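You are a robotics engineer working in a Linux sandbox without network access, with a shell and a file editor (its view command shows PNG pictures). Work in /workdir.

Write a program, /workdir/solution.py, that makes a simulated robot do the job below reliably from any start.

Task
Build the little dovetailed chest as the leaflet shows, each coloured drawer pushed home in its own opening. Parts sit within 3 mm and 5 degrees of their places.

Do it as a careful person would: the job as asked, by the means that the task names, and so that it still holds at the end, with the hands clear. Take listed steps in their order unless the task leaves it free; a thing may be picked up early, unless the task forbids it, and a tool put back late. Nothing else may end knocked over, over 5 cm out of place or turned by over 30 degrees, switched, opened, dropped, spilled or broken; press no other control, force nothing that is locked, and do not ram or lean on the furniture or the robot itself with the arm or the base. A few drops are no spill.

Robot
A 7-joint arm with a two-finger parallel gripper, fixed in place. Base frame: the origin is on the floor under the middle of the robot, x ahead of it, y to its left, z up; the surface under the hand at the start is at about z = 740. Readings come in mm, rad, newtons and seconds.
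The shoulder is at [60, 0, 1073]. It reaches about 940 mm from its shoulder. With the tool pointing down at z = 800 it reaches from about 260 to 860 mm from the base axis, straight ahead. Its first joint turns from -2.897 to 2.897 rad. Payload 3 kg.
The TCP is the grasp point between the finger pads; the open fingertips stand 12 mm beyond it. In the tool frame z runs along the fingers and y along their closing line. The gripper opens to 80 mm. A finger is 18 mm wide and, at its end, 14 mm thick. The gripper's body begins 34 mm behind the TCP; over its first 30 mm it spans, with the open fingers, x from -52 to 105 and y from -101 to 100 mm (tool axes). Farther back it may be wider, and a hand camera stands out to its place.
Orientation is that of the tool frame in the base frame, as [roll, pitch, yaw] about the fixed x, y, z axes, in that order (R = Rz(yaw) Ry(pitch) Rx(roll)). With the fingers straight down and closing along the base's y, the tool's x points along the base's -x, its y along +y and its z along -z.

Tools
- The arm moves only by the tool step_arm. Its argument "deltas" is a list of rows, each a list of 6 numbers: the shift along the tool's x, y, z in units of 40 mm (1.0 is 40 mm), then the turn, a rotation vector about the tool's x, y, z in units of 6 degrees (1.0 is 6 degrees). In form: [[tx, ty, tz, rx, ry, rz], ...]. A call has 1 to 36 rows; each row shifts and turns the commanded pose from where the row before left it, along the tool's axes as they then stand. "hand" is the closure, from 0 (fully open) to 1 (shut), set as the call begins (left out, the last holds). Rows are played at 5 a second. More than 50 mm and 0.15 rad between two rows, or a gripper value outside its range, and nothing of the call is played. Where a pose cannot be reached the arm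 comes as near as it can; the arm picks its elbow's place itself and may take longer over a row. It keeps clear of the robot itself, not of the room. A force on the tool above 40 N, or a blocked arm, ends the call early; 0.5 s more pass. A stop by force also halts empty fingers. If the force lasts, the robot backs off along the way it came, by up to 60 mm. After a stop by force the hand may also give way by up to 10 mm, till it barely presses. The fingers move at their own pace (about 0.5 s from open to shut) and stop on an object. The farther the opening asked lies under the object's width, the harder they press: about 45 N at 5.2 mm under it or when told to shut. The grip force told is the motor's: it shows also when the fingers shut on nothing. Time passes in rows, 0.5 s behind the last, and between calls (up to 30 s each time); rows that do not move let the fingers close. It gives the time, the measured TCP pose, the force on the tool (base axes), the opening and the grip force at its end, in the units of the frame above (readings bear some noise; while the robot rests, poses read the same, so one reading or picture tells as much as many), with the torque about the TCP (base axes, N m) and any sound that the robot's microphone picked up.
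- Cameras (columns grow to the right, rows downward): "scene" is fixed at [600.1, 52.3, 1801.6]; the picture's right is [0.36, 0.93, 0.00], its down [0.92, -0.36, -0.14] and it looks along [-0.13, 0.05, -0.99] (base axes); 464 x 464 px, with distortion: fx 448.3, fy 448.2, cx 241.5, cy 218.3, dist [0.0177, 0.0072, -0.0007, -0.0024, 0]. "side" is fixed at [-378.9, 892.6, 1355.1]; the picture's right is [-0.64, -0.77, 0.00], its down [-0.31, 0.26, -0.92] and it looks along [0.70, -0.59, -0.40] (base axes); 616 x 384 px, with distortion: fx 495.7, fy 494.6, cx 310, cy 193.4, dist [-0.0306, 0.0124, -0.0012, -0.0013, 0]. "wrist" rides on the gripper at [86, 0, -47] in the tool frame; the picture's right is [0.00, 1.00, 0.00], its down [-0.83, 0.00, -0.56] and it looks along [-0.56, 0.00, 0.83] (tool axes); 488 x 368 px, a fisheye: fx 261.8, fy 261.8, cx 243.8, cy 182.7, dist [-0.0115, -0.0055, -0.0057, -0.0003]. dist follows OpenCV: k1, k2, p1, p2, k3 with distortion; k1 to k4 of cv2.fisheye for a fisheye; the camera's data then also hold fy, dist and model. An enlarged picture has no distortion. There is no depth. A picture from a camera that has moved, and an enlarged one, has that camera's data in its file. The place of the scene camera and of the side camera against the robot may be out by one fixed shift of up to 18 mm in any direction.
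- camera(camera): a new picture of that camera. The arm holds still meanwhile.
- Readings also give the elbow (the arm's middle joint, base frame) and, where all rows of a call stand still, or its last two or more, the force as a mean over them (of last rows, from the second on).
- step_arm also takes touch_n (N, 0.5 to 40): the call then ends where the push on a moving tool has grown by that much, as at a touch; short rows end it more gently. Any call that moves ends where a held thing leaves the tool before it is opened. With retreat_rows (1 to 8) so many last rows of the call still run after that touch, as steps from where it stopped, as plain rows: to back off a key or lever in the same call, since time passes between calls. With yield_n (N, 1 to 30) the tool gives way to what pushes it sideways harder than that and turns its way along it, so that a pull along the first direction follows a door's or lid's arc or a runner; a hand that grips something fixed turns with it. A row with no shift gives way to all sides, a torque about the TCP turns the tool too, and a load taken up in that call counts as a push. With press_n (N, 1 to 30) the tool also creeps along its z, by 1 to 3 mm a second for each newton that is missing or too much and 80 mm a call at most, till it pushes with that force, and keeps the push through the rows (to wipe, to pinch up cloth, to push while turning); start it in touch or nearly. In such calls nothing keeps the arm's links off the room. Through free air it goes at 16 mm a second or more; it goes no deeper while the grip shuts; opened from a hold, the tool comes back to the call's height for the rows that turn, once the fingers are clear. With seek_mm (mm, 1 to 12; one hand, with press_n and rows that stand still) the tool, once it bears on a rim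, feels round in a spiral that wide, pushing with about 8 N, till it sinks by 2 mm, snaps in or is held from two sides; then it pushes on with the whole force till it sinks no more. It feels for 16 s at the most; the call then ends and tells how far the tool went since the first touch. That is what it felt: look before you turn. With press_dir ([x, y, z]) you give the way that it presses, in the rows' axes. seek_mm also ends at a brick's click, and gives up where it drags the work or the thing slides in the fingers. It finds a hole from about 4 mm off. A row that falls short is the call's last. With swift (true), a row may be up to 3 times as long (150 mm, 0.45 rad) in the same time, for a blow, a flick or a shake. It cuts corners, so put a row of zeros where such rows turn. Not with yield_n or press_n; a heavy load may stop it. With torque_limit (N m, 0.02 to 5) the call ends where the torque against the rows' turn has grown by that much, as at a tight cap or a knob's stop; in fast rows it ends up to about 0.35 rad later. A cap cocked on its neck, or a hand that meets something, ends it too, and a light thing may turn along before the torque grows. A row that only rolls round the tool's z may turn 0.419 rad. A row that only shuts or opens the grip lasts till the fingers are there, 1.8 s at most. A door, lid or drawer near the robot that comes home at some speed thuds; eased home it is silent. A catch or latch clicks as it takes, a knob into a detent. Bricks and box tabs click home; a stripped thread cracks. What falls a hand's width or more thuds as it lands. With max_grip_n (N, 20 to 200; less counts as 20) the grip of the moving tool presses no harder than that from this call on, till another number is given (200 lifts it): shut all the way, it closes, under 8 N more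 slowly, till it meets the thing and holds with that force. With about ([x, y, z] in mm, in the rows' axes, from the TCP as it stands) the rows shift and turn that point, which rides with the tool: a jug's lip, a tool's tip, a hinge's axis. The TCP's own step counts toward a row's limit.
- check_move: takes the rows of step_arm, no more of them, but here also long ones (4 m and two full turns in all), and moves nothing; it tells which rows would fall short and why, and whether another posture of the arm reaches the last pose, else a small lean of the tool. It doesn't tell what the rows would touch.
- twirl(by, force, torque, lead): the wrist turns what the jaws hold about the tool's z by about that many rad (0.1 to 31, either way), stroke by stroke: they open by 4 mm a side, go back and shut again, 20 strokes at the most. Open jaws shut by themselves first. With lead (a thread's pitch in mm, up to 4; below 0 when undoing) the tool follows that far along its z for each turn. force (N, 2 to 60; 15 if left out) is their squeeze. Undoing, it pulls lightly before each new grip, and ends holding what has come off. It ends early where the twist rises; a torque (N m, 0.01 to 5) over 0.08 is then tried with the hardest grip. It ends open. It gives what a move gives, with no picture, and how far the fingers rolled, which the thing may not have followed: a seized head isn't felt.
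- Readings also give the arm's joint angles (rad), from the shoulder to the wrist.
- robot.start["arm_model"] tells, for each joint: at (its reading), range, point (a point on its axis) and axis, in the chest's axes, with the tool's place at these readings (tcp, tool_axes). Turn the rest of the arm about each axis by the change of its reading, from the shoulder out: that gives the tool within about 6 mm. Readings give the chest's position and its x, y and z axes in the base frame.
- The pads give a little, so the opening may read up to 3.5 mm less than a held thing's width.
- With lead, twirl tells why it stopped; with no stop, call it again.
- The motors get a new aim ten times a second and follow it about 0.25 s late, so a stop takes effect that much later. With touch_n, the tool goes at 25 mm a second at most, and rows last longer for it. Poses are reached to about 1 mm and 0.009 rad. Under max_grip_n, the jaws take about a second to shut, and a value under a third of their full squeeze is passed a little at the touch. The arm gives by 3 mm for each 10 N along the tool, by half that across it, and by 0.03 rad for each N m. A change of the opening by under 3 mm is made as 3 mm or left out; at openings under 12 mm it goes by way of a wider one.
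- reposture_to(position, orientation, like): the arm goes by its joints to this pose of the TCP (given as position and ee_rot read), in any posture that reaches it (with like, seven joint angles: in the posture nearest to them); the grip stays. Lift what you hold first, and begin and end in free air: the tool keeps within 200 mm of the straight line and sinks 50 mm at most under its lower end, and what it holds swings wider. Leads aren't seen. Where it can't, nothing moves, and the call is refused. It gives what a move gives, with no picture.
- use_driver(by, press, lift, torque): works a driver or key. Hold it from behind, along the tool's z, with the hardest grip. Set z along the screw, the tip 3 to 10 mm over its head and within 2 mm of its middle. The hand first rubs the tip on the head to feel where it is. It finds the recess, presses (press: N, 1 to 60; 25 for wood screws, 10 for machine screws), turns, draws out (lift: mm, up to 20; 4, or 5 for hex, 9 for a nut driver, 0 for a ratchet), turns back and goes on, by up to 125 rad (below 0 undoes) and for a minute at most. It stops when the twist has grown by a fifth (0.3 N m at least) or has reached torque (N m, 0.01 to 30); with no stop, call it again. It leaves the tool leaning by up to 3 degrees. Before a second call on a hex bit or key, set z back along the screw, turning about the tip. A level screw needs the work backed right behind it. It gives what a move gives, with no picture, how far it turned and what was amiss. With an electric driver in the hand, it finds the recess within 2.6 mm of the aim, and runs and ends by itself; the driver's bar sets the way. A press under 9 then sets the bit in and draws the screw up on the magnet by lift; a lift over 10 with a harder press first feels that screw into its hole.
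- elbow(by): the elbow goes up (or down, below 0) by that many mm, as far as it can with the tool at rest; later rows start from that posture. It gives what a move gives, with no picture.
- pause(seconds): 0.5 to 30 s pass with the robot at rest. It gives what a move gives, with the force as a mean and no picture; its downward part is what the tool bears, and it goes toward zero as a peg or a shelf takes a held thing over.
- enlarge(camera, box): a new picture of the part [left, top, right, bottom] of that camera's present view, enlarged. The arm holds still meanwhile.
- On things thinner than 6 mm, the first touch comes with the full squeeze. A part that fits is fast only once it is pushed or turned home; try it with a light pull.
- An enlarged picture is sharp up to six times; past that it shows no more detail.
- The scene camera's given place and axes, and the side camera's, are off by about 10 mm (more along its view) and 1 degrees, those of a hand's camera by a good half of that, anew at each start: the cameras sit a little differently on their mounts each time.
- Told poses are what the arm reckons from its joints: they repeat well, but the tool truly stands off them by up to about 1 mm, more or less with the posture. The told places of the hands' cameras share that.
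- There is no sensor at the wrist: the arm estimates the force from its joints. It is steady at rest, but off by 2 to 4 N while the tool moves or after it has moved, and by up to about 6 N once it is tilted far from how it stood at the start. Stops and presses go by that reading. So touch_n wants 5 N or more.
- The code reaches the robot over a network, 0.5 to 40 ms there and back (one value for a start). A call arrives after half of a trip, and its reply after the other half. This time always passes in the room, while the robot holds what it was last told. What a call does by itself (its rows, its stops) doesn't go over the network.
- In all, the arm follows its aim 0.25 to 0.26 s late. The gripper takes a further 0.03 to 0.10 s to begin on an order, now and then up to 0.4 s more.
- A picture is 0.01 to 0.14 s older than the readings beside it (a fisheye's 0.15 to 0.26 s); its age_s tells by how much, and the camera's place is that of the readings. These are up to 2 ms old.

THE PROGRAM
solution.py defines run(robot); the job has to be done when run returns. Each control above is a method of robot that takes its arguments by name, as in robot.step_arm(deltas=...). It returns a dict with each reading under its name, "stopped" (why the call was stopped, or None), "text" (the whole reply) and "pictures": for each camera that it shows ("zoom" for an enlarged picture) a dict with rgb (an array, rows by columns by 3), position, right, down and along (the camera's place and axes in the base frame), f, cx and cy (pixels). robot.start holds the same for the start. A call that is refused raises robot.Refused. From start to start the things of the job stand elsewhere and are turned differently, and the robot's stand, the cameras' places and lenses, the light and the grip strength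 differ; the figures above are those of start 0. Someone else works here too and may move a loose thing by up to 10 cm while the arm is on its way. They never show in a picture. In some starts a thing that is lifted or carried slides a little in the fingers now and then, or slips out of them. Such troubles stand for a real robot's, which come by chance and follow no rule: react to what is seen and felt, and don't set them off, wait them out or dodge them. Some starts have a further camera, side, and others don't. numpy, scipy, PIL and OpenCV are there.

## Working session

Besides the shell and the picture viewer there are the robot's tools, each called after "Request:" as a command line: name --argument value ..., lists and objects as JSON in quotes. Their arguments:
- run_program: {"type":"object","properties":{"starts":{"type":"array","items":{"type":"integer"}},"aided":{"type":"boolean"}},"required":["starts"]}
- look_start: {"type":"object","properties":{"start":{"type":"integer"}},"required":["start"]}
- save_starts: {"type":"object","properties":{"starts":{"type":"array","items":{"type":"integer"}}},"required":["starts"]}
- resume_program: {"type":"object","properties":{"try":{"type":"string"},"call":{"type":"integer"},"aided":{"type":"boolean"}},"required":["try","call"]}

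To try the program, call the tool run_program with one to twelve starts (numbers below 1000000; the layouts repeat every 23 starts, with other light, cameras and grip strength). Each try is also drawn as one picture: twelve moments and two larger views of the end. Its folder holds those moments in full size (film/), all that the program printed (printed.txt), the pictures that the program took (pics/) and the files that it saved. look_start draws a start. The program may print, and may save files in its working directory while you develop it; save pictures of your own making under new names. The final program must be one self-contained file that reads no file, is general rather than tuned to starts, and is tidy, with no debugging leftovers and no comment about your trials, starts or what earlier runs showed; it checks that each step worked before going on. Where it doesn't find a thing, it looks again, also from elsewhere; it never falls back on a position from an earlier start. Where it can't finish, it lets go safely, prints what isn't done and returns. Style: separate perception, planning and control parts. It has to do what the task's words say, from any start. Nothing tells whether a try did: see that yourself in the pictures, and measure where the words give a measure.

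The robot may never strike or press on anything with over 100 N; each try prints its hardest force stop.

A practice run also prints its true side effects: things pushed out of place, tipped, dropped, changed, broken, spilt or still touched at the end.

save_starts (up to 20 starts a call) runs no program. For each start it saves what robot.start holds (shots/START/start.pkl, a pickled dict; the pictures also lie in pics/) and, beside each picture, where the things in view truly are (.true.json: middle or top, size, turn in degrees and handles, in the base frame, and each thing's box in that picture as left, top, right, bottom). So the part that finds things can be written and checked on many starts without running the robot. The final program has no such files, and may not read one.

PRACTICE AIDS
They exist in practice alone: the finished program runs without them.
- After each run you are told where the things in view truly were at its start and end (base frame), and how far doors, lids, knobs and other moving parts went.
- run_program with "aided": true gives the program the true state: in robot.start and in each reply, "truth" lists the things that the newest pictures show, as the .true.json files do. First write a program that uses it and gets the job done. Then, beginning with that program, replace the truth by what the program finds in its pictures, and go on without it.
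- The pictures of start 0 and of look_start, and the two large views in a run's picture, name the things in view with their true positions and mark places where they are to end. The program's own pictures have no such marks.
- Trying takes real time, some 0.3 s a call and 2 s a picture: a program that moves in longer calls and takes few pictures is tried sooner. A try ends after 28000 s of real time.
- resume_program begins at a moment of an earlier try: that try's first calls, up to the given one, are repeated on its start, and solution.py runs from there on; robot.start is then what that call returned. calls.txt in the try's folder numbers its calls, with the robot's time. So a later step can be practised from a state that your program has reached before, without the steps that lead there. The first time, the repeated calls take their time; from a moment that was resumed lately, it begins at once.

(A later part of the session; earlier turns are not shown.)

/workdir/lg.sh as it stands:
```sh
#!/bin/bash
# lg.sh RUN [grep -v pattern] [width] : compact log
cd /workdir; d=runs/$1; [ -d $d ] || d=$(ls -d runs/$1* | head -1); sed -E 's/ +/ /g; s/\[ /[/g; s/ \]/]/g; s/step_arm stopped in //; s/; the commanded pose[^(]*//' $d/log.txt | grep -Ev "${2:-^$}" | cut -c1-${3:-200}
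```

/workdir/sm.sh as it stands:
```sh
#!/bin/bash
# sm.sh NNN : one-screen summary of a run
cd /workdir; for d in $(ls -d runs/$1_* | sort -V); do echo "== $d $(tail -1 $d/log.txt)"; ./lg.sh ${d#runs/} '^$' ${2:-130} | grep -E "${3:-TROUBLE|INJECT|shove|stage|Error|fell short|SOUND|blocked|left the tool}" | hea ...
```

Request:
run_program --starts '[50014,70001,70003,70004,70012,70013,70014,70015,70016,70017]'

```text
start 50014: the program ran to its end; ended at 824 s after 636 calls; force stops 0; side effects: none; picture: runs/049_start50014/film.png
truly, at the start (base frame, mm): chest base middle [422.0, 607.0, 753.0], turned -96.0 degrees; chest side middle [171.0, 849.0, 803.0], turned 138.0 degrees; chest side middle [219.0, 806.0, 803.0], turned -42.0 degrees; chest back panel middle [146.0, 748.0, 791.0], turned -42.0 degrees; chest divider middle [178.0, 602.0, 772.0], turned -42.0 degrees; chest shelf middle [67.0, 661.0, 772.0], turned -45.0 degrees; chest top middle [272.0, 719.0, 768.0], turned 48.0 degrees; red brad drawer middle [667.0, 374.0, 769.0], turned -10.0 degrees; yellow brad drawer middle [477.0, 308.0, 769.0], turned 163.0 degrees; blue brad drawer middle [612.0, 257.0, 769.0], turned -69.0 degrees; green brad drawer middle [569.0, 516.0, 767.0], turned 31.0 degrees; drawer board middle [546.0, 355.0, 745.0], turned -33.0 degrees
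truly, at the end (base frame, mm): chest base middle [433.0, 603.0, 753.0], turned -113.0 degrees; chest side middle [462.0, 672.0, 806.0], turned 67.0 degrees; chest side middle [408.0, 542.0, 806.0], turned -113.0 degrees; chest back panel middle [470.0, 590.0, 806.0], turned 67.0 degrees; chest divider middle [428.0, 605.0, 782.0], turned 67.0 degrees; chest shelf middle [431.0, 611.0, 824.0], turned 67.0 degrees; chest top middle [290.0, 440.0, 757.0], turned 126.0 degrees; red brad drawer middle [667.0, 374.0, 769.0], turned -10.0 degrees; yellow brad drawer middle [477.0, 308.0, 769.0], turned 163.0 degrees; blue brad drawer middle [612.0, 257.0, 769.0], turned -69.0 degrees; green brad drawer middle [569.0, 516.0, 767.0], turned 31.0 degrees; carcase board middle [181.0, 719.0, 751.0], turned -42.0 degrees; chest leaflet middle [566.0, 830.0, 873.0], turned -44.0 degrees; drawer board middle [546.0, 355.0, 745.0], turned -33.0 degrees
<run_path>.Trouble: the left side is not home

start 70001: the program ran to its end; ended at 842 s after 496 calls; force stops 0; side effects: none; picture: runs/049_start70001/film.png
truly, at the start (base frame, mm): chest base middle [422.0, 607.0, 753.0], turned -96.0 degrees; chest side middle [171.0, 849.0, 803.0], turned 138.0 degrees; chest side middle [219.0, 806.0, 803.0], turned -42.0 degrees; chest back panel middle [147.0, 748.0, 791.0], turned -42.0 degrees; chest divider middle [178.0, 602.0, 772.0], turned -42.0 degrees; chest shelf middle [67.0, 661.0, 772.0], turned -45.0 degrees; chest top middle [272.0, 719.0, 768.0], turned 48.0 degrees; red brad drawer middle [667.0, 374.0, 769.0], turned -10.0 degrees; yellow brad drawer middle [477.0, 308.0, 769.0], turned 163.0 degrees; blue brad drawer middle [612.0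, 257.0, 769.0], turned -69.0 degrees; green brad drawer middle [569.0, 516.0, 767.0], turned 31.0 degrees; drawer board middle [546.0, 355.0, 745.0], turned -33.0 degrees
truly, at the end (base frame, mm): chest base middle [424.0, 604.0, 753.0], turned -110.0 degrees; chest side middle [447.0, 666.0, 806.0], turned 70.0 degrees; chest side middle [401.0, 542.0, 806.0], turned -110.0 degrees; chest back panel middle [461.0, 591.0, 806.0], turned 70.0 degrees; chest divider middle [419.0, 606.0, 782.0], turned 70.0 degrees; chest shelf middle [420.0, 605.0, 824.0], turned 70.0 degrees; chest top middle [424.0, 604.0, 864.0], turned -110.0 degrees; red brad drawer middle [424.0, 638.0, 784.0], turned -110.0 degrees; yellow brad drawer middle [403.0, 579.0, 784.0], turned -110.0 degrees; blue brad drawer middle [424.0, 637.0, 827.0], turned -110.0 degrees; green brad drawer middle [402.0, 578.0, 827.0], turned -110.0 degrees; carcase board middle [182.0, 719.0, 751.0], turned -42.0 degrees; chest leaflet middle [566.0, 830.0, 873.0], turned -44.0 degrees; drawer board middle [546.0, 355.0, 745.0], turned -33.0 degrees

start 70003: the program ran to its end; ended at 1102 s after 610 calls; force stops 0; side effects: none; picture: runs/049_start70003/film.png
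truly, at the start (base frame, mm): chest base middle [568.0, 257.0, 753.0], turned 17.0 degrees; chest side middle [588.0, 605.0, 803.0], turned 72.0 degrees; chest side middle [568.0, 544.0, 803.0], turned -108.0 degrees; chest back panel middle [486.0, 587.0, 791.0], turned -108.0 degrees; chest divider middle [364.0, 501.0, 772.0], turned -108.0 degrees; chest shelf middle [409.0, 682.0, 772.0], turned -44.0 degrees; chest top middle [509.0, 460.0, 768.0], turned -18.0 degrees; red brad drawer middle [527.0, -26.0, 769.0], turned -86.0 degrees; yellow brad drawer middle [364.0, 108.0, 769.0], turned 163.0 degrees; blue brad drawer middle [318.0, -52.0, 767.0], turned 167.0 degrees; green brad drawer middle [552.0, 93.0, 769.0], turned -74.0 degrees; carcase board middle [473.0, 544.0, 751.0], turned -108.0 degrees
truly, at the end (base frame, mm): chest base middle [571.0, 249.0, 753.0], turned -118.0 degrees; chest side middle [603.0, 308.0, 806.0], turned 62.0 degrees; chest side middle [540.0, 191.0, 806.0], turned -118.0 degrees; chest back panel middle [606.0, 231.0, 806.0], turned 62.0 degrees; chest divider middle [567.0, 252.0, 782.0], turned 62.0 degrees; chest shelf middle [567.0, 251.0, 824.0], turned 62.0 degrees; chest top middle [571.0, 249.0, 864.0], turned 62.0 degrees; red brad drawer middle [576.0, 282.0, 784.0], turned -118.0 degrees; yellow brad drawer middle [546.0, 226.0, 784.0], turned -118.0 degrees; blue brad drawer middle [576.0, 283.0, 827.0], turned -118.0 degrees; green brad drawer middle [546.0, 226.0, 827.0], turned -118.0 degrees; drawer board middle [458.0, 21.0, 745.0], turned -86.0 degrees; chest leaflet middle [804.0, 323.0, 873.0], turned -87.0 degrees; carcase board middle [473.0, 544.0, 751.0], turned -108.0 degrees

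start 70004: the program ran to its end; ended at 772 s after 467 calls; force stops 0; side effects: none; picture: runs/049_start70004/film.png
truly, at the start (base frame, mm): chest base middle [485.0, 222.0, 753.0], turned -170.0 degrees; chest side middle [546.0, 580.0, 803.0], turned 103.0 degrees; chest side middle [560.0, 518.0, 803.0], turned -77.0 degrees; chest back panel middle [467.0, 512.0, 791.0], turned -77.0 degrees; chest divider middle [408.0, 376.0, 772.0], turned -77.0 degrees; chest shelf middle [382.0, 492.0, 772.0], turned -77.0 degrees; chest top middle [553.0, 416.0, 768.0], turned 13.0 degrees; red brad drawer middle [571.0, -181.0, 769.0], turned 163.0 degrees; yellow brad drawer middle [438.0, 22.0, 769.0], turned 3.0 degrees; blue brad drawer middle [383.0, -123.0, 769.0], turned -162.0 degrees; green brad drawer middle [601.0, -51.0, 769.0], turned 151.0 degrees; drawer board middle [461.0, -88.0, 745.0], turned -106.0 degrees; carcase board middle [479.0, 469.0, 751.0], turned -77.0 degrees; chest leaflet middle [808.0, 210.0, 873.0], turned -98.0 degrees
truly, at the end (base frame, mm): chest base middle [483.0, 192.0, 753.0], turned 116.0 degrees; chest side middle [512.0, 133.0, 806.0], turned -64.0 degrees; chest side middle [454.0, 251.0, 806.0], turned 116.0 degrees; chest back panel middle [447.0, 175.0, 806.0], turned -64.0 degrees; chest divider middle [488.0, 194.0, 782.0], turned -64.0 degrees; chest shelf middle [487.0, 193.0, 824.0], turned -64.0 degrees; chest top middle [483.0, 192.0, 863.0], turned 116.0 degrees; red brad drawer middle [507.0, 169.0, 784.0], turned 116.0 degrees; yellow brad drawer middle [479.0, 225.0, 784.0], turned 116.0 degrees; blue brad drawer middle [507.0, 169.0, 827.0], turned 116.0 degrees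; green brad drawer middle [479.0, 225.0, 827.0], turned 116.0 degrees; chest leaflet middle [808.0, 210.0, 873.0], turned -98.0 degrees; carcase board middle [479.0, 469.0, 751.0], turned -77.0 degrees; drawer board middle [461.0, -88.0, 745.0], turned -106.0 degrees

start 70012: the program ran to its end; ended at 833 s after 469 calls; force stops 0; side effects: none; picture: runs/049_start70012/film.png
truly, at the start (base frame, mm): chest base middle [590.0, 64.0, 753.0], turned 150.0 degrees; chest side middle [592.0, 469.0, 803.0], turned 76.0 degrees; chest side middle [576.0, 407.0, 803.0], turned -104.0 degrees; chest back panel middle [491.0, 444.0, 791.0], turned -104.0 degrees; chest divider middle [376.0, 349.0, 772.0], turned -104.0 degrees; chest shelf middle [386.0, 478.0, 772.0], turned 25.0 degrees; chest top middle [564.0, 293.0, 768.0], turned -90.0 degrees; red brad drawer middle [617.0, -244.0, 769.0], turned 167.0 degrees; yellow brad drawer middle [449.0, -117.0, 769.0], turned 22.0 degrees; blue brad drawer middle [463.0, -297.0, 766.0], turned -112.0 degrees; green brad drawer middle [601.0, -120.0, 769.0], turned -175.0 degrees; drawer board middle [499.0, -184.0, 745.0], turned -100.0 degrees; chest leaflet middle [827.0, 134.0, 873.0], turned -88.0 degrees
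truly, at the end (base frame, mm): chest base middle [496.0, 100.0, 753.0], turned 61.0 degrees; chest side middle [464.0, 43.0, 806.0], turned -119.0 degrees; chest side middle [529.0, 159.0, 806.0], turned 61.0 degrees; chest back panel middle [462.0, 120.0, 806.0], turned -119.0 degrees; chest divider middle [501.0, 98.0, 782.0], turned -119.0 degrees; chest shelf middle [501.0, 99.0, 824.0], turned 61.0 degrees; chest top middle [497.0, 101.0, 864.0], turned -119.0 degrees; red brad drawer middle [491.0, 68.0, 784.0], turned 61.0 degrees; yellow brad drawer middle [522.0, 123.0, 784.0], turned 61.0 degrees; blue brad drawer middle [492.0, 68.0, 827.0], turned 61.0 degrees; green brad drawer middle [522.0, 124.0, 827.0], turned 61.0 degrees; chest leaflet middle [827.0, 134.0, 873.0], turned -88.0 degrees; drawer board middle [499.0, -184.0, 745.0], turned -100.0 degrees; carcase board middle [482.0, 400.0, 751.0], turned -104.0 degrees

start 70013: the program ran to its end; ended at 1078 s after 613 calls; force stops 0; side effects: none; picture: runs/049_start70013/film.png
truly, at the start (base frame, mm): chest base middle [524.0, 181.0, 753.0], turned -25.0 degrees; chest side middle [608.0, 521.0, 803.0], turned 84.0 degrees; chest side middle [601.0, 457.0, 803.0], turned -96.0 degrees; chest back panel middle [511.0, 482.0, 791.0], turned -96.0 degrees; chest divider middle [412.0, 371.0, 772.0], turned -96.0 degrees; chest shelf middle [424.0, 579.0, 771.0], turned -40.0 degrees; chest top middle [562.0, 363.0, 768.0], turned -6.0 degrees; red brad drawer middle [635.0, -110.0, 769.0], turned -101.0 degrees; yellow brad drawer middle [391.0, 13.0, 769.0], turned -173.0 degrees; blue brad drawer middle [393.0, -103.0, 769.0], turned -45.0 degrees; green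 brad drawer middle [630.0, 3.0, 769.0], turned 50.0 degrees; drawer board middle [505.0, -51.0, 745.0], turned -89.0 degrees
truly, at the end (base frame, mm): chest base middle [495.0, 152.0, 753.0], turned 96.0 degrees; chest side middle [501.0, 86.0, 806.0], turned -85.0 degrees; chest side middle [488.0, 218.0, 806.0], turned 96.0 degrees; chest back panel middle [455.0, 148.0, 806.0], turned -84.0 degrees; chest divider middle [500.0, 152.0, 782.0], turned -84.0 degrees; chest shelf middle [499.0, 153.0, 824.0], turned 96.0 degrees; chest top middle [495.0, 152.0, 864.0], turned 96.0 degrees; red brad drawer middle [509.0, 122.0, 784.0], turned 96.0 degrees; yellow brad drawer middle [503.0, 183.0, 784.0], turned 96.0 degrees; blue brad drawer middle [509.0, 121.0, 827.0], turned 95.0 degrees; green brad drawer middle [503.0, 185.0, 827.0], turned 96.0 degrees; drawer board middle [505.0, -51.0, 745.0], turned -89.0 degrees; chest leaflet middle [869.0, 197.0, 873.0], turned -93.0 degrees; carcase board middle [509.0, 437.0, 751.0], turned -96.0 degrees

start 70014: the program ran to its end; ended at 9 s after 4 calls; force stops 0; side effects: none; picture: runs/049_start70014/film.png
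truly, at the start (base frame, mm): chest base middle [271.0, 528.0, 753.0], turned -109.0 degrees; chest side middle [53.0, 853.0, 803.0], turned 139.0 degrees; chest side middle [101.0, 811.0, 803.0], turned -41.0 degrees; chest back panel middle [29.0, 751.0, 791.0], turned -41.0 degrees; chest divider middle [62.0, 606.0, 772.0], turned -41.0 degrees; chest shelf middle [-96.0, 736.0, 772.0], turned 1.0 degrees; chest top middle [195.0, 768.0, 768.0], turned 51.0 degrees; red brad drawer middle [586.0, 364.0, 769.0], turned -60.0 degrees; yellow brad drawer middle [331.0, 256.0, 765.0], turned -11.0 degrees; blue brad drawer middle [396.0, 189.0, 765.0], turned -56.0 degrees; green brad drawer middle [411.0, 460.0, 766.0], turned -122.0 degrees
truly, at the end (base frame, mm): chest base middle [271.0, 528.0, 753.0], turned -109.0 degrees; chest side middle [53.0, 853.0, 803.0], turned 139.0 degrees; chest side middle [101.0, 811.0, 803.0], turned -41.0 degrees; chest back panel middle [29.0, 751.0, 791.0], turned -41.0 degrees; chest divider middle [62.0, 606.0, 772.0], turned -41.0 degrees; chest shelf middle [-96.0, 736.0, 772.0], turned 1.0 degrees; chest top middle [195.0, 768.0, 768.0], turned 51.0 degrees; red brad drawer middle [586.0, 364.0, 769.0], turned -60.0 degrees; yellow brad drawer middle [331.0, 256.0, 765.0], turned -11.0 degrees; blue brad drawer middle [396.0, 189.0, 765.0], turned -56.0 degrees; green brad drawer middle [411.0, 460.0, 766.0], turned -122.0 degrees
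<run_path>.Trouble: it found no way there; nothing moved

start 70015: the program ran to its end; ended at 778 s after 474 calls; force stops 0; side effects: none; picture: runs/049_start70015/film.png
truly, at the start (base frame, mm): chest base middle [334.0, 447.0, 753.0], turned 150.0 degrees; chest side middle [112.0, 749.0, 803.0], turned 139.0 degrees; chest side middle [160.0, 707.0, 803.0], turned -41.0 degrees; chest back panel middle [89.0, 647.0, 791.0], turned -41.0 degrees; chest divider middle [123.0, 502.0, 772.0], turned -41.0 degrees; chest shelf middle [-7.0, 576.0, 772.0], turned 179.0 degrees; chest top middle [253.0, 650.0, 768.0], turned 165.0 degrees; red brad drawer middle [643.0, 279.0, 769.0], turned 72.0 degrees; yellow brad drawer middle [440.0, 243.0, 769.0], turned -128.0 degrees; blue brad drawer middle [467.0, 112.0, 769.0], turned -49.0 degrees; green brad drawer middle [484.0, 354.0, 769.0], turned -160.0 degrees; drawer board middle [514.0, 248.0, 745.0], turned -48.0 degrees
truly, at the end (base frame, mm): chest base middle [304.0, 388.0, 753.0], turned 151.0 degrees; chest side middle [362.0, 356.0, 806.0], turned -29.0 degrees; chest side middle [246.0, 420.0, 806.0], turned 151.0 degrees; chest back panel middle [285.0, 354.0, 806.0], turned -29.0 degrees; chest divider middle [307.0, 393.0, 782.0], turned -29.0 degrees; chest shelf middle [306.0, 392.0, 824.0], turned -29.0 degrees; chest top middle [304.0, 388.0, 863.0], turned 151.0 degrees; red brad drawer middle [337.0, 383.0, 784.0], turned 151.0 degrees; yellow brad drawer middle [282.0, 414.0, 784.0], turned 151.0 degrees; blue brad drawer middle [337.0, 383.0, 827.0], turned 151.0 degrees; green brad drawer middle [282.0, 414.0, 827.0], turned 151.0 degrees; carcase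 board middle [124.0, 620.0, 751.0], turned -41.0 degrees; chest leaflet middle [487.0, 715.0, 873.0], turned -48.0 degrees; drawer board middle [514.0, 248.0, 745.0], turned -48.0 degrees

start 70016: the program ran to its end; ended at 758 s after 494 calls; force stops 0; side effects: none; picture: runs/049_start70016/film.png
truly, at the start (base frame, mm): chest base middle [291.0, 436.0, 753.0], turned 39.0 degrees; chest side middle [56.0, 795.0, 803.0], turned 141.0 degrees; chest side middle [106.0, 754.0, 803.0], turned -39.0 degrees; chest back panel middle [36.0, 693.0, 791.0], turned -39.0 degrees; chest divider middle [73.0, 548.0, 772.0], turned -39.0 degrees; chest shelf middle [-61.0, 633.0, 772.0], turned -90.0 degrees; chest top middle [219.0, 692.0, 768.0], turned -145.0 degrees; red brad drawer middle [599.0, 282.0, 766.0], turned -172.0 degrees; yellow brad drawer middle [360.0, 268.0, 769.0], turned 104.0 degrees; blue brad drawer middle [506.0, 161.0, 769.0], turned -25.0 degrees; green brad drawer middle [465.0, 409.0, 769.0], turned -157.0 degrees; chest leaflet middle [541.0, 676.0, 873.0], turned -48.0 degrees; drawer board middle [470.0, 292.0, 745.0], turned -25.0 degrees
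truly, at the end (base frame, mm): chest base middle [290.0, 436.0, 753.0], turned 144.0 degrees; chest side middle [343.0, 397.0, 806.0], turned -37.0 degrees; chest side middle [237.0, 475.0, 806.0], turned 144.0 degrees; chest back panel middle [267.0, 404.0, 806.0], turned -36.0 degrees; chest divider middle [294.0, 440.0, 782.0], turned -36.0 degrees; chest shelf middle [294.0, 440.0, 824.0], turned -37.0 degrees; chest top middle [290.0, 436.0, 863.0], turned -36.0 degrees; red brad drawer middle [323.0, 427.0, 784.0], turned 144.0 degrees; yellow brad drawer middle [272.0, 464.0, 784.0], turned 144.0 degrees; blue brad drawer middle [323.0, 426.0, 827.0], turned 143.0 degrees; green brad drawer middle [272.0, 464.0, 827.0], turned 144.0 degrees; chest leaflet middle [541.0, 676.0, 873.0], turned -48.0 degrees; drawer board middle [470.0, 292.0, 745.0], turned -25.0 degrees; carcase board middle [72.0, 665.0, 751.0], turned -39.0 degrees

start 70017: the program ran to its end; ended at 854 s after 494 calls; force stops 0; side effects: none; picture: runs/049_start70017/film.png
truly, at the start (base frame, mm): chest base middle [417.0, 553.0, 753.0], turned -48.0 degrees; chest side middle [216.0, 840.0, 803.0], turned 118.0 degrees; chest side middle [246.0, 783.0, 803.0], turned -62.0 degrees; chest back panel middle [158.0, 753.0, 791.0], turned -62.0 degrees; chest divider middle [138.0, 606.0, 772.0], turned -62.0 degrees; chest shelf middle [81.0, 711.0, 772.0], turned -62.0 degrees; chest top middle [266.0, 683.0, 768.0], turned 28.0 degrees; red brad drawer middle [623.0, 345.0, 769.0], turned -164.0 degrees; yellow brad drawer middle [381.0, 282.0, 766.0], turned -153.0 degrees; blue brad drawer middle [515.0, 167.0, 767.0], turned -69.0 degrees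; green brad drawer middle [510.0, 442.0, 769.0], turned -18.0 degrees
truly, at the end (base frame, mm): chest base middle [419.0, 582.0, 753.0], turned -109.0 degrees; chest side middle [441.0, 645.0, 806.0], turned 71.0 degrees; chest side middle [399.0, 519.0, 806.0], turned -108.0 degrees; chest back panel middle [457.0, 570.0, 806.0], turned 72.0 degrees; chest divider middle [415.0, 583.0, 782.0], turned 71.0 degrees; chest shelf middle [416.0, 584.0, 824.0], turned 72.0 degrees; chest top middle [420.0, 582.0, 863.0], turned -108.0 degrees; red brad drawer middle [419.0, 616.0, 784.0], turned -108.0 degrees; yellow brad drawer middle [399.0, 555.0, 784.0], turned -108.0 degrees; blue brad drawer middle [419.0, 616.0, 827.0], turned -109.0 degrees; green brad drawer middle [399.0, 556.0, 827.0], turned -108.0 degrees; chest leaflet middle [572.0, 768.0, 873.0], turned -43.0 degrees; carcase board middle [181.0, 714.0, 751.0], turned -62.0 degrees; drawer board middle [532.0, 344.0, 745.0], turned -45.0 degrees
```

```bash
cd /workdir && ls && wc -l src/* && ./sm.sh 049 200 | head -120
```

```text
__pycache__
bak
build.sh
dev
final.sh
lg.sh
mont.py
pics
resume.sh
runs
shots
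sm.sh
solution.py
src
start0
tr.py
v
xlib.py
   115 src/a_geometry.py
   287 src/b_models.py
   176 src/c_views.py
   278 src/d_search.py
   383 src/e_eye.py
    92 src/g_kinematics.py
   705 src/h_planning.py
   114 src/k_control.py
   304 src/m_scout.py
   517 src/p_job.py
  2971 total
== runs/049_start50014 [636 824s] cpu 276.68 MB 239
[294 508s] TROUBLE the chest does not look as it should
[328 554s] TROUBLE the left side is not home
[356 579s] TROUBLE the left side is not home
[384 603s] TROUBLE the left side is not home
[412 630s] TROUBLE the left side is not home
[440 655s] TROUBLE the left side is not home
[468 679s] TROUBLE the left side is not home
[496 702s] TROUBLE the left side is not home
[524 729s] TROUBLE the left side is not home
[552 752s] TROUBLE the left side is not home
[580 780s] TROUBLE the left side is not home
[608 802s] TROUBLE the left side is not home
[636 824s] TROUBLE the left side is not home
== runs/049_start70001 [496 842s] cpu 235.74 MB 245
[332 573s] stage yellow 56 [0. -23. 11.] 23.76 [234.11 663.49 769. 0. 0. 9.79]
== runs/049_start70003 [610 1102s] cpu 325.45 MB 257
[150 282s] STOPPED row 19: the held thing left the tool(-1.00 0.60 -0.50)
[150 282s] TROUBLE the part has slipped out of the fingers
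[173 355s] stage back 79.60 [45. -13.18 0.] 36.77 [479.94 227.25 801.55 -93.07 -35.52 -75.24]
[196 405s] stage back 6 [-48. 0. 25.] 48.33 [419.09 334.74 779.8 -0. -0. -118.2]
[400 739s] stage yellow 56 [0. -23. 11.] 11.88 [420.5 331.52 758. 0. 0. -88.67]
[408 755s] STOPPED row 1: the held thing left the tool(1.40 -1.10 -1.80)
[408 755s] TROUBLE the part has slipped out of the fingers
[430 823s] stage yellow 56 [0. 0. 8.] 18.50 [420.59 331.37 758. 0. 0. -88.66]
[492 930s] stage blue 4 [-26. 9. 11.] 36.61 [420.77 331.78 758. 0. 0. -88.72]
== runs/049_start70004 [467 772s] cpu 219.95 MB 249
[278 453s] stage red 56 [0. 0. 8.] 0.56 [606.32 268.39 758. 0. 0. 116.42]
== runs/049_start70012 [469 833s] cpu 277.95 MB 246
== runs/049_start70013 [613 1078s] cpu 386.18 MB 257
[125 249s] STOPPED row 3: the held thing left the tool(-0.30 -1.00 -0.10)
[125 249s] TROUBLE the part has slipped out of the fingers
[223 392s] STOPPED row 7: the held thing left the tool(0.70 0.20 0.20)
[223 392s] TROUBLE the part has slipped out of the fingers
[325 569s] TROUBLE the red does not look as it did
[336 593s] TROUBLE the red is not where it was
[362 659s] STOPPED row 12: the held thing left the tool(-0.80 -1.00 -1.50)
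[362 659s] TROUBLE the part has slipped out of the fingers
[395 769s] stage red 56 [0. 0. 8.] 25.48 [666.43 228.36 758. 0. 0. 35.6]
[450 854s] stage yellow 56 [0. 0. 8.] 0.57 [635.24 166.76 758. 0. 0. 95.16]
== runs/049_start70014 [4 8s] cpu 0.12 MB 101
[2 8s] fell short False (8.27 4.00) [-0.11 -1.26 1.12 1.78 0.97 2.12 -0.75]
== runs/049_start70015 [474 778s] cpu 228.01 MB 235
[314 510s] stage yellow 56 [0. 0. 8.] 0.50 [360.38 536.92 758. 0. 0. 89.96]
== runs/049_start70016 [494 758s] cpu 210.68 MB 247
[292 443s] stage red 56 [0. -23. 11.] 10.76 [362.39 574.35 758. 0. 0. 83.56]
== runs/049_start70017 [494 854s] cpu 265.31 MB 237
[281 493s] stage red 56 [0. 0. 8.] 0.08 [258.3 666.08 769. 0. 0. -78.68]
[282 497s] fell short True (57.05 24.93) [-0.02 0.7 0.68 1.76 -0.55 0.88 1.76]
[340 594s] stage yellow 56 [0. -23. 11.] 18.32 [258.52 665.27 769. 0. 0. -78.44]
```

```bash
cd /workdir && cat src/m_scout.py
```

```text
class Mover:
    """Takes the hand, and what it holds, through the air."""

    def __init__(self, arm, planner):
        self.arm, self.planner = arm, planner

    def way_to(self, goal, skip=0):
        """A free way to the goal (a higher one for each that is skipped), or None."""
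        arm, planner = self.arm, self.planner
        ways = Router(planner.arm, planner.world, arm.gap, arm.pose, arm.joints, goal).ways()
        return ([None] + list(itertools.islice(ways, skip + 1)))[-1]

    def travel(self, goal, way=None):
        arm = self.arm
        for attempt in range(3):
            way = way or self.way_to(goal, attempt)
            if way:
                if not arm.glide(way, rest=2):
                    reason = arm.stopped
                    arm.glide([lifted(arm.pose, 60)], step=10, touch_n=20)
                    raise Trouble(reason)
                if arm.is_at(goal, 6.0):
                    arm.relearn_aim()
                    return
            log("fell short", way is None, gap_between(arm.pose, goal), arm.joints)  #dev
            way = None
            self.untangle()
        raise Trouble("the arm finds no way")

    def rise(self, height):
        """Go straight up till the tool is at least this high over the bench."""
        self.arm.glide([lifted(self.arm.pose, max(0.0, TABLE + height - self.arm.pose[2, 3]))], rest=2)

    def untangle(self):
        """Bring the arm back to its usual posture, high over the bench."""
        kinematics = self.planner.arm
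        self.rise(300)
        home = kinematics.at_ease(self.arm.pose, TABLE + 400)
        home[:3, :3] = tool_down(kinematics.bearing(home[:3, 3]) + 45)[:3, :3]
        self.arm.repose(home, kinematics.posture(home))


# ======================================================================================
# Control: looking round
# ======================================================================================

# Things of one group are alike enough to be taken for each other.
SEARCH_ORDER = (("top",), DRAWERS, ("right side",), ("left side",), ("shelf",), ("divider",), ("back",),
                ("carcase board",), ("drawer board",))
# Bearing from the bench's middle, and distance from the shoulder.
STATIONS = ((-38, 500), (-19, 680), (0, 500), (19, 680), (38, 500))
MORE_STATIONS = ((-60, 520), (-40, 680), (-20, 420), (0, 700), (20, 420), (40, 680), (60, 520))
# Yaw from the arm's own direction, distance and lean.
CALIBRATION_VIEWS = ((-90, 210, 0), (-20, 300, -28), (50, 220, 22), (115, 200, -25), (180, 260, 5))
NEAR_BY, ALL_OVER = 170, 640


def extent(body):
    return moved(body.pose, body.shape.corners)


def hidden_share(points, eye, bodies):
    """The share of the points that the bodies hide from `eye`."""
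    hidden = np.zeros(len(points), bool)
    for body in bodies:
        hidden |= body.shape.hides(moved(inv(body.pose), points), moved(inv(body.pose), eye), 2.0)
    return hidden.mean()


class Scout:
    """Moves the camera about to find things and keeps the world up to date."""

    def __init__(self, robot, mover, eye, world):
        self.mover, self.eye, self.world = mover, eye, world
        self.arm, self.planner = mover.arm, mover.planner
        self.shoulder = self.planner.arm.shoulder
        scene = robot.start["pictures"]["scene"]
        origin, along = np.array(scene["position"]), np.array(scene["along"])
        self.middle = self.planner.arm.bearing(origin + along * (TABLE - origin[2]) / along[2])
        self.centre = moved(shift(*self.shoulder[:2], 0) @ rz(self.middle), (560, 0, TABLE))

    # ---------------------------------------------------------------- taking views

    def overview(self, stations):
        """Wide views from high up."""
        start = self.planner.arm.bearing(self.arm.pose[:3, 3]) - self.middle
        views = []
        for bearing, reach in sorted(stations, reverse=bool(start > 0)):
            tool = (shift(*self.shoulder[:2], 0) @ rz(self.middle + bearing)
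                    @ shift(reach, 0, TABLE + 405) @ tool_down(0, -15))
            if self.planner.reaches([tool]) and hand_room(tool, 80, self.world.others()) > 25:
                self.mover.travel(tool)
                views.append(self.eye.window(np.array([0.0, -0.2]), 0.68))
        return views

    def look_at(self, points, yaws, distance=190, margin=14, lean=0, past=()):
        """Take a view of the points along one of the yaws, and past these bodies.

        Gives a list of the view, empty if none can be had.
        """
        arm, target, mount = self.arm, (points.min(0) + points.max(0)) / 2, self.eye.mount.local
        for tool in self.planner.viewpoints(target, yaws, distance, mount, arm.gap, lean):
            if hidden_share(points, (tool @ mount)[:3, 3], past) < 0.6 and (way := self.mover.way_to(tool)):
                self.mover.travel(tool, way)
                return [self.eye.look(points, margin)]
        return []

    def easy_first(self, place, yaws):
        """The yaws in the order of how little the wrist has to turn for them."""
        radial, present = self.planner.arm.bearing(place), -np.degrees(self.arm.joints[6])
        return sorted(yaws, key=lambda yaw: abs(wrapped(yaw - radial - 45) + 45 - present))

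    def searches(self, places):
        """Views for a search round these places, and then all over; with their middle and reach."""
        for place in places:
            place, views = np.r_[place[:2], TABLE + 25], []
            radial = self.planner.arm.bearing(place) + self.planner.random.uniform(-20, 20)
            for yaw in self.easy_first(place, radial + np.array([-60, 60, 180])):
                views += self.look_at(place[None], yaw + np.array([0, 25, -25]), 310, 160, -12)
            if views:
                yield views, place, NEAR_BY
        for stations in (STATIONS, MORE_STATIONS):
            yield self.overview(stations), self.centre, ALL_OVER

    def clues(self, views):
        """The views' clues, without what the known things account for."""
        return self.eye.clues(views, [b for b in self.world.bodies.values() if not b.is_board])

    # ---------------------------------------------------------------- the first look round

    def find_upright(self, group, views):
        """Search the views for a group of things, taking the clearest one first."""
        world, found = self.world, []
        for name in group:
            body = Body(name, PARTS[name][0] if name in PARTS else FIXTURES[name], np.eye(4))
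            floor = TABLE + 0.7 * BOARD_THICKNESS * (name in PARTS and name != "base")
            poses, scores = sweep(body, self.clues(views), self.centre, ALL_OVER, [np.eye(4)], [floor])
            log("find", name, scores[:3], poses[:1, :3, 3] if len(poses) else "")  #dev
            found += [(score, body, pose) for pose, score in zip(poses, scores)]
        placed = []
        for _, body, pose in sorted(found, key=lambda entry: -entry[0]):
            if body not in placed and all(gap_between(pose, other.pose)[0] > 40 for other in placed):
                world.set_loose(body, pose)
                world.bodies[body.name] = body
                placed.append(body)

    def survey(self):
        """Find the base, how the camera sits on the hand, and then everything else."""
        world = self.world
        self.mover.rise(360)
        for stations in (STATIONS, MORE_STATIONS, STATIONS):
            world.bodies.clear()
            views = self.overview(stations)
            self.eye.tint = bench_tint(views)
            self.find_upright(["leaflet"], views)
            self.find_upright(["base"], views)
            if "base" in world.bodies and self.calibrate_on_base(views):
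                break
        else:
            raise Trouble("the base was not made out")
        for group in SEARCH_ORDER:
            self.find_upright(group, views)
        fit_edges(views, world.loose, (), (4, 3, 2, 2))
        show("survey", views, world.others())  #dev
        for body in sorted(world.loose, key=lambda body: self.planner.arm.bearing(body.pose[:3, 3])):
            world.set_loose(body, body.pose)
            self.locate(body)
        self.find_missing()
        for body in world.loose:
            world.add_rack(body)

    def calibrate_on_base(self, far_views):
        base, mount = self.world["base"], self.eye.mount
        mount.local, radial = mount.prior, self.planner.arm.bearing(base.pose[:3, 3])
        near = []
        for yaw, distance, lean in CALIBRATION_VIEWS:
            near += self.look_at(extent(base), radial + yaw + np.array([0, 20, -20]), distance, 25, lean)
        return calibrate(self.eye, self.world, near, far_views)

    # ---------------------------------------------------------------- loose parts

    def locate(self, body):
        """Look closely at a loose part and correct its pose; gives the views.

        If the part is not there, it is forgotten and there are no views.
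        """
        world, before, others, views, shares = self.world, body.pose, self.world.others(body), [], [0.0]
        broad = heading(body.pose[:, 0 if body.shape in (SIDE, DIVIDER, SHELF) else 1])
        yaws = [broad + way + slant for way in (0, 180) for slant in (25, -25, 50, -50)]
        for enough in (1.0 if body.shape is SIDE or tilt_of(body.pose) > 10 else PLAINLY_SEEN, SEEN, SEEN):
            taken = self.look_at(extent(body), self.easy_first(before[:3, 3], yaws), past=others)
            if not taken:
                break
            views += taken
            last = heading(-self.arm.pose[:, 0])
            yaws = [yaw for yaw in yaws if abs(wrapped(yaw - last)) > 10]
            yaws = [yaw for yaw in yaws if abs(wrapped(yaw - last)) > 105] or yaws
            best_fit(body, guesses_near(body, views, self.eye, others, 5), views, others, world)
            tell_apart(body, views, others, world)
            shares = [support(body, [view], others) for view in views]
            log("locate", body.name, shares, six(body.pose))  #dev
            show("locate " + body.name, views[-1:], [body])  #dev
            is_sure = shares[-1] > enough and (len(views) > 1 or gap_between(before, body.pose)[1] < 45)
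            if is_sure or max(shares) < CHANCE:
                break
        if (max(shares) < SEEN or shares[-1] < CHANCE or not world.has_place_for(body, body.pose)
                or (body.shape is DRAWER and paint_of(body, self.eye.clues(views)) not in (body.name, None))):
            world.forget(body, before)
            self.planner.shunned.clear()
            return []
        world.set_loose(body, handiest_twin(body))
        return views

    def candidates(self, body, views, centre, reach):
        """Poses at which the views may show a missing part, the likeliest first."""
        world, clues, floor = self.world, self.clues(views), TABLE + 0.6 * BOARD_THICKNESS
        found = [sweep(body, clues, centre, reach, attitudes(body.shape, False), [floor])]
        if reach <= NEAR_BY:
            found.append(sweep(body, clues, centre, reach, attitudes(body.shape, False), [floor + 22]))
            found.append(sweep(body, clues, centre, reach, attitudes(body.shape, True), [floor + 3]))
            joint, seat = JOINTS[body.shape], PARTS[body.name][1]
            seats = np.array([world["base"].pose @ joint.out(out) @ seat for out in np.arange(0, joint.depth, 2)])
            found.append(climb(body, seats, self.eye.clues(views), 2.0, ANY_WAY))
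        log("candidates", body.name, [list(scores[:2]) for _, scores in found])  #dev
        found = [entry for result in found for entry in zip(*result) if world.has_place_for(body, entry[0])]
        return distinct(*map(np.array, zip(*found)), body.shape, 3, 25)[0] if found else []

    def seek(self, name):
        """Look for a missing part: first near where it was, then all over the bench."""
        world, body = self.world, Body(name, PARTS[name][0], np.eye(4))
        places = world.last_seen[name]
        for views, centre, reach in self.searches(places):
            for other in world.loose if reach <= NEAR_BY else ():
                if is_gone(other, views, world.others(other)):
                    world.forget(other, other.pose)
            for pose in self.candidates(body, views, centre, reach):
                world.set_loose(body, pose)
                world.bodies[name] = body
                show("seek", views, [body])  #dev
                if self.locate(body):
                    return
                world.last_seen[name] = places
        raise Trouble(f"the {name} was not found")

    def find_missing(self):
        """See to it that the place of every part is known."""
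        world = self.world
        for _ in range(2):
            for name in PARTS:
                if name not in world.bodies:
                    self.seek(name)
        if len(world.bodies.keys() & PARTS.keys()) < len(PARTS):
            raise Trouble("not all the parts were found")
        # The sides are alike; which is the right one follows from the way up that it stands.
        sides = sorted((body for body in world.loose if body.shape is SIDE), key=lambda side: -side.pose[2, 2])
        for side, name in zip(sides, ("right side", "left side")) if len(sides) == 2 else ():
            side.name, world.bodies[name] = name, side

    # ---------------------------------------------------------------- the chest

    def face_chest(self, turn=0):
        """A view of the chest from the front, or turned so far from it."""
        world = self.world
        yaws = heading(world["base"].pose[:, 1]) + turn + np.array([0, 20, -20, 40, -40, 70, -70, 110, -110])
        points = moved(world["base"].pose, [(x, y, z) for x in (-72, 72) for y in (-70, 30) for z in (0, 105)])
        views = self.look_at(np.vstack([points, *(extent(part) for part in world.chest)]), yaws, 215, 8, 10)
        if not views:
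            raise Trouble("there is no place to look at the chest from")
        return views[0]

    def find_chest(self):
        """Correct the chest's pose, searching for it if it has gone; gives views of it."""
        world, base = self.world, self.world["base"]
        searches = self.searches([base.pose[:3, 3]])
        for _ in range(4):
            views = [self.face_chest(turn) for turn in (-25, 25)]
            share = follow_chest(views, self.eye, world, [base.pose @ turn for turn in BASE.lookalikes])
            log("check chest", share, six(base.pose))  #dev
            show("chest", views, world.chest)  #dev
            if share > SEEN or support(base, views, world.chest) > SEEN:
                return views
            views, centre, reach = next(searches, (None,) * 3)
            if views:
                poses, _ = sweep(carcase_of(world), self.eye.clues(views, world.loose), centre, reach,
                                 [np.eye(4)], [TABLE])
                if len(poses):
                    world.set_loose(base, on_bench(BASE, poses[0]))
        raise Trouble("the chest was not found")

    def sees_in_chest(self, part, views):
        """Whether the part is still in the chest; its pose is corrected if it has shifted there."""
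        follow_part(part, views, self.eye, self.world, [JOINTS[part.shape].out(out) for out in (2, 4, 7)])
        return not is_gone(part, views, self.world.chest + self.world.loose)

    def check_chest(self):
        """Look the chest over, and forget the parts that have left it."""
        world, views = self.world, self.find_chest()
        # A part that has fallen onto the chest hides others, so it has to be found first.
        self.find_missing()
        for part in world.chest[1:]:
            if not self.sees_in_chest(part, views):
                world.forget(part, part.pose)
```

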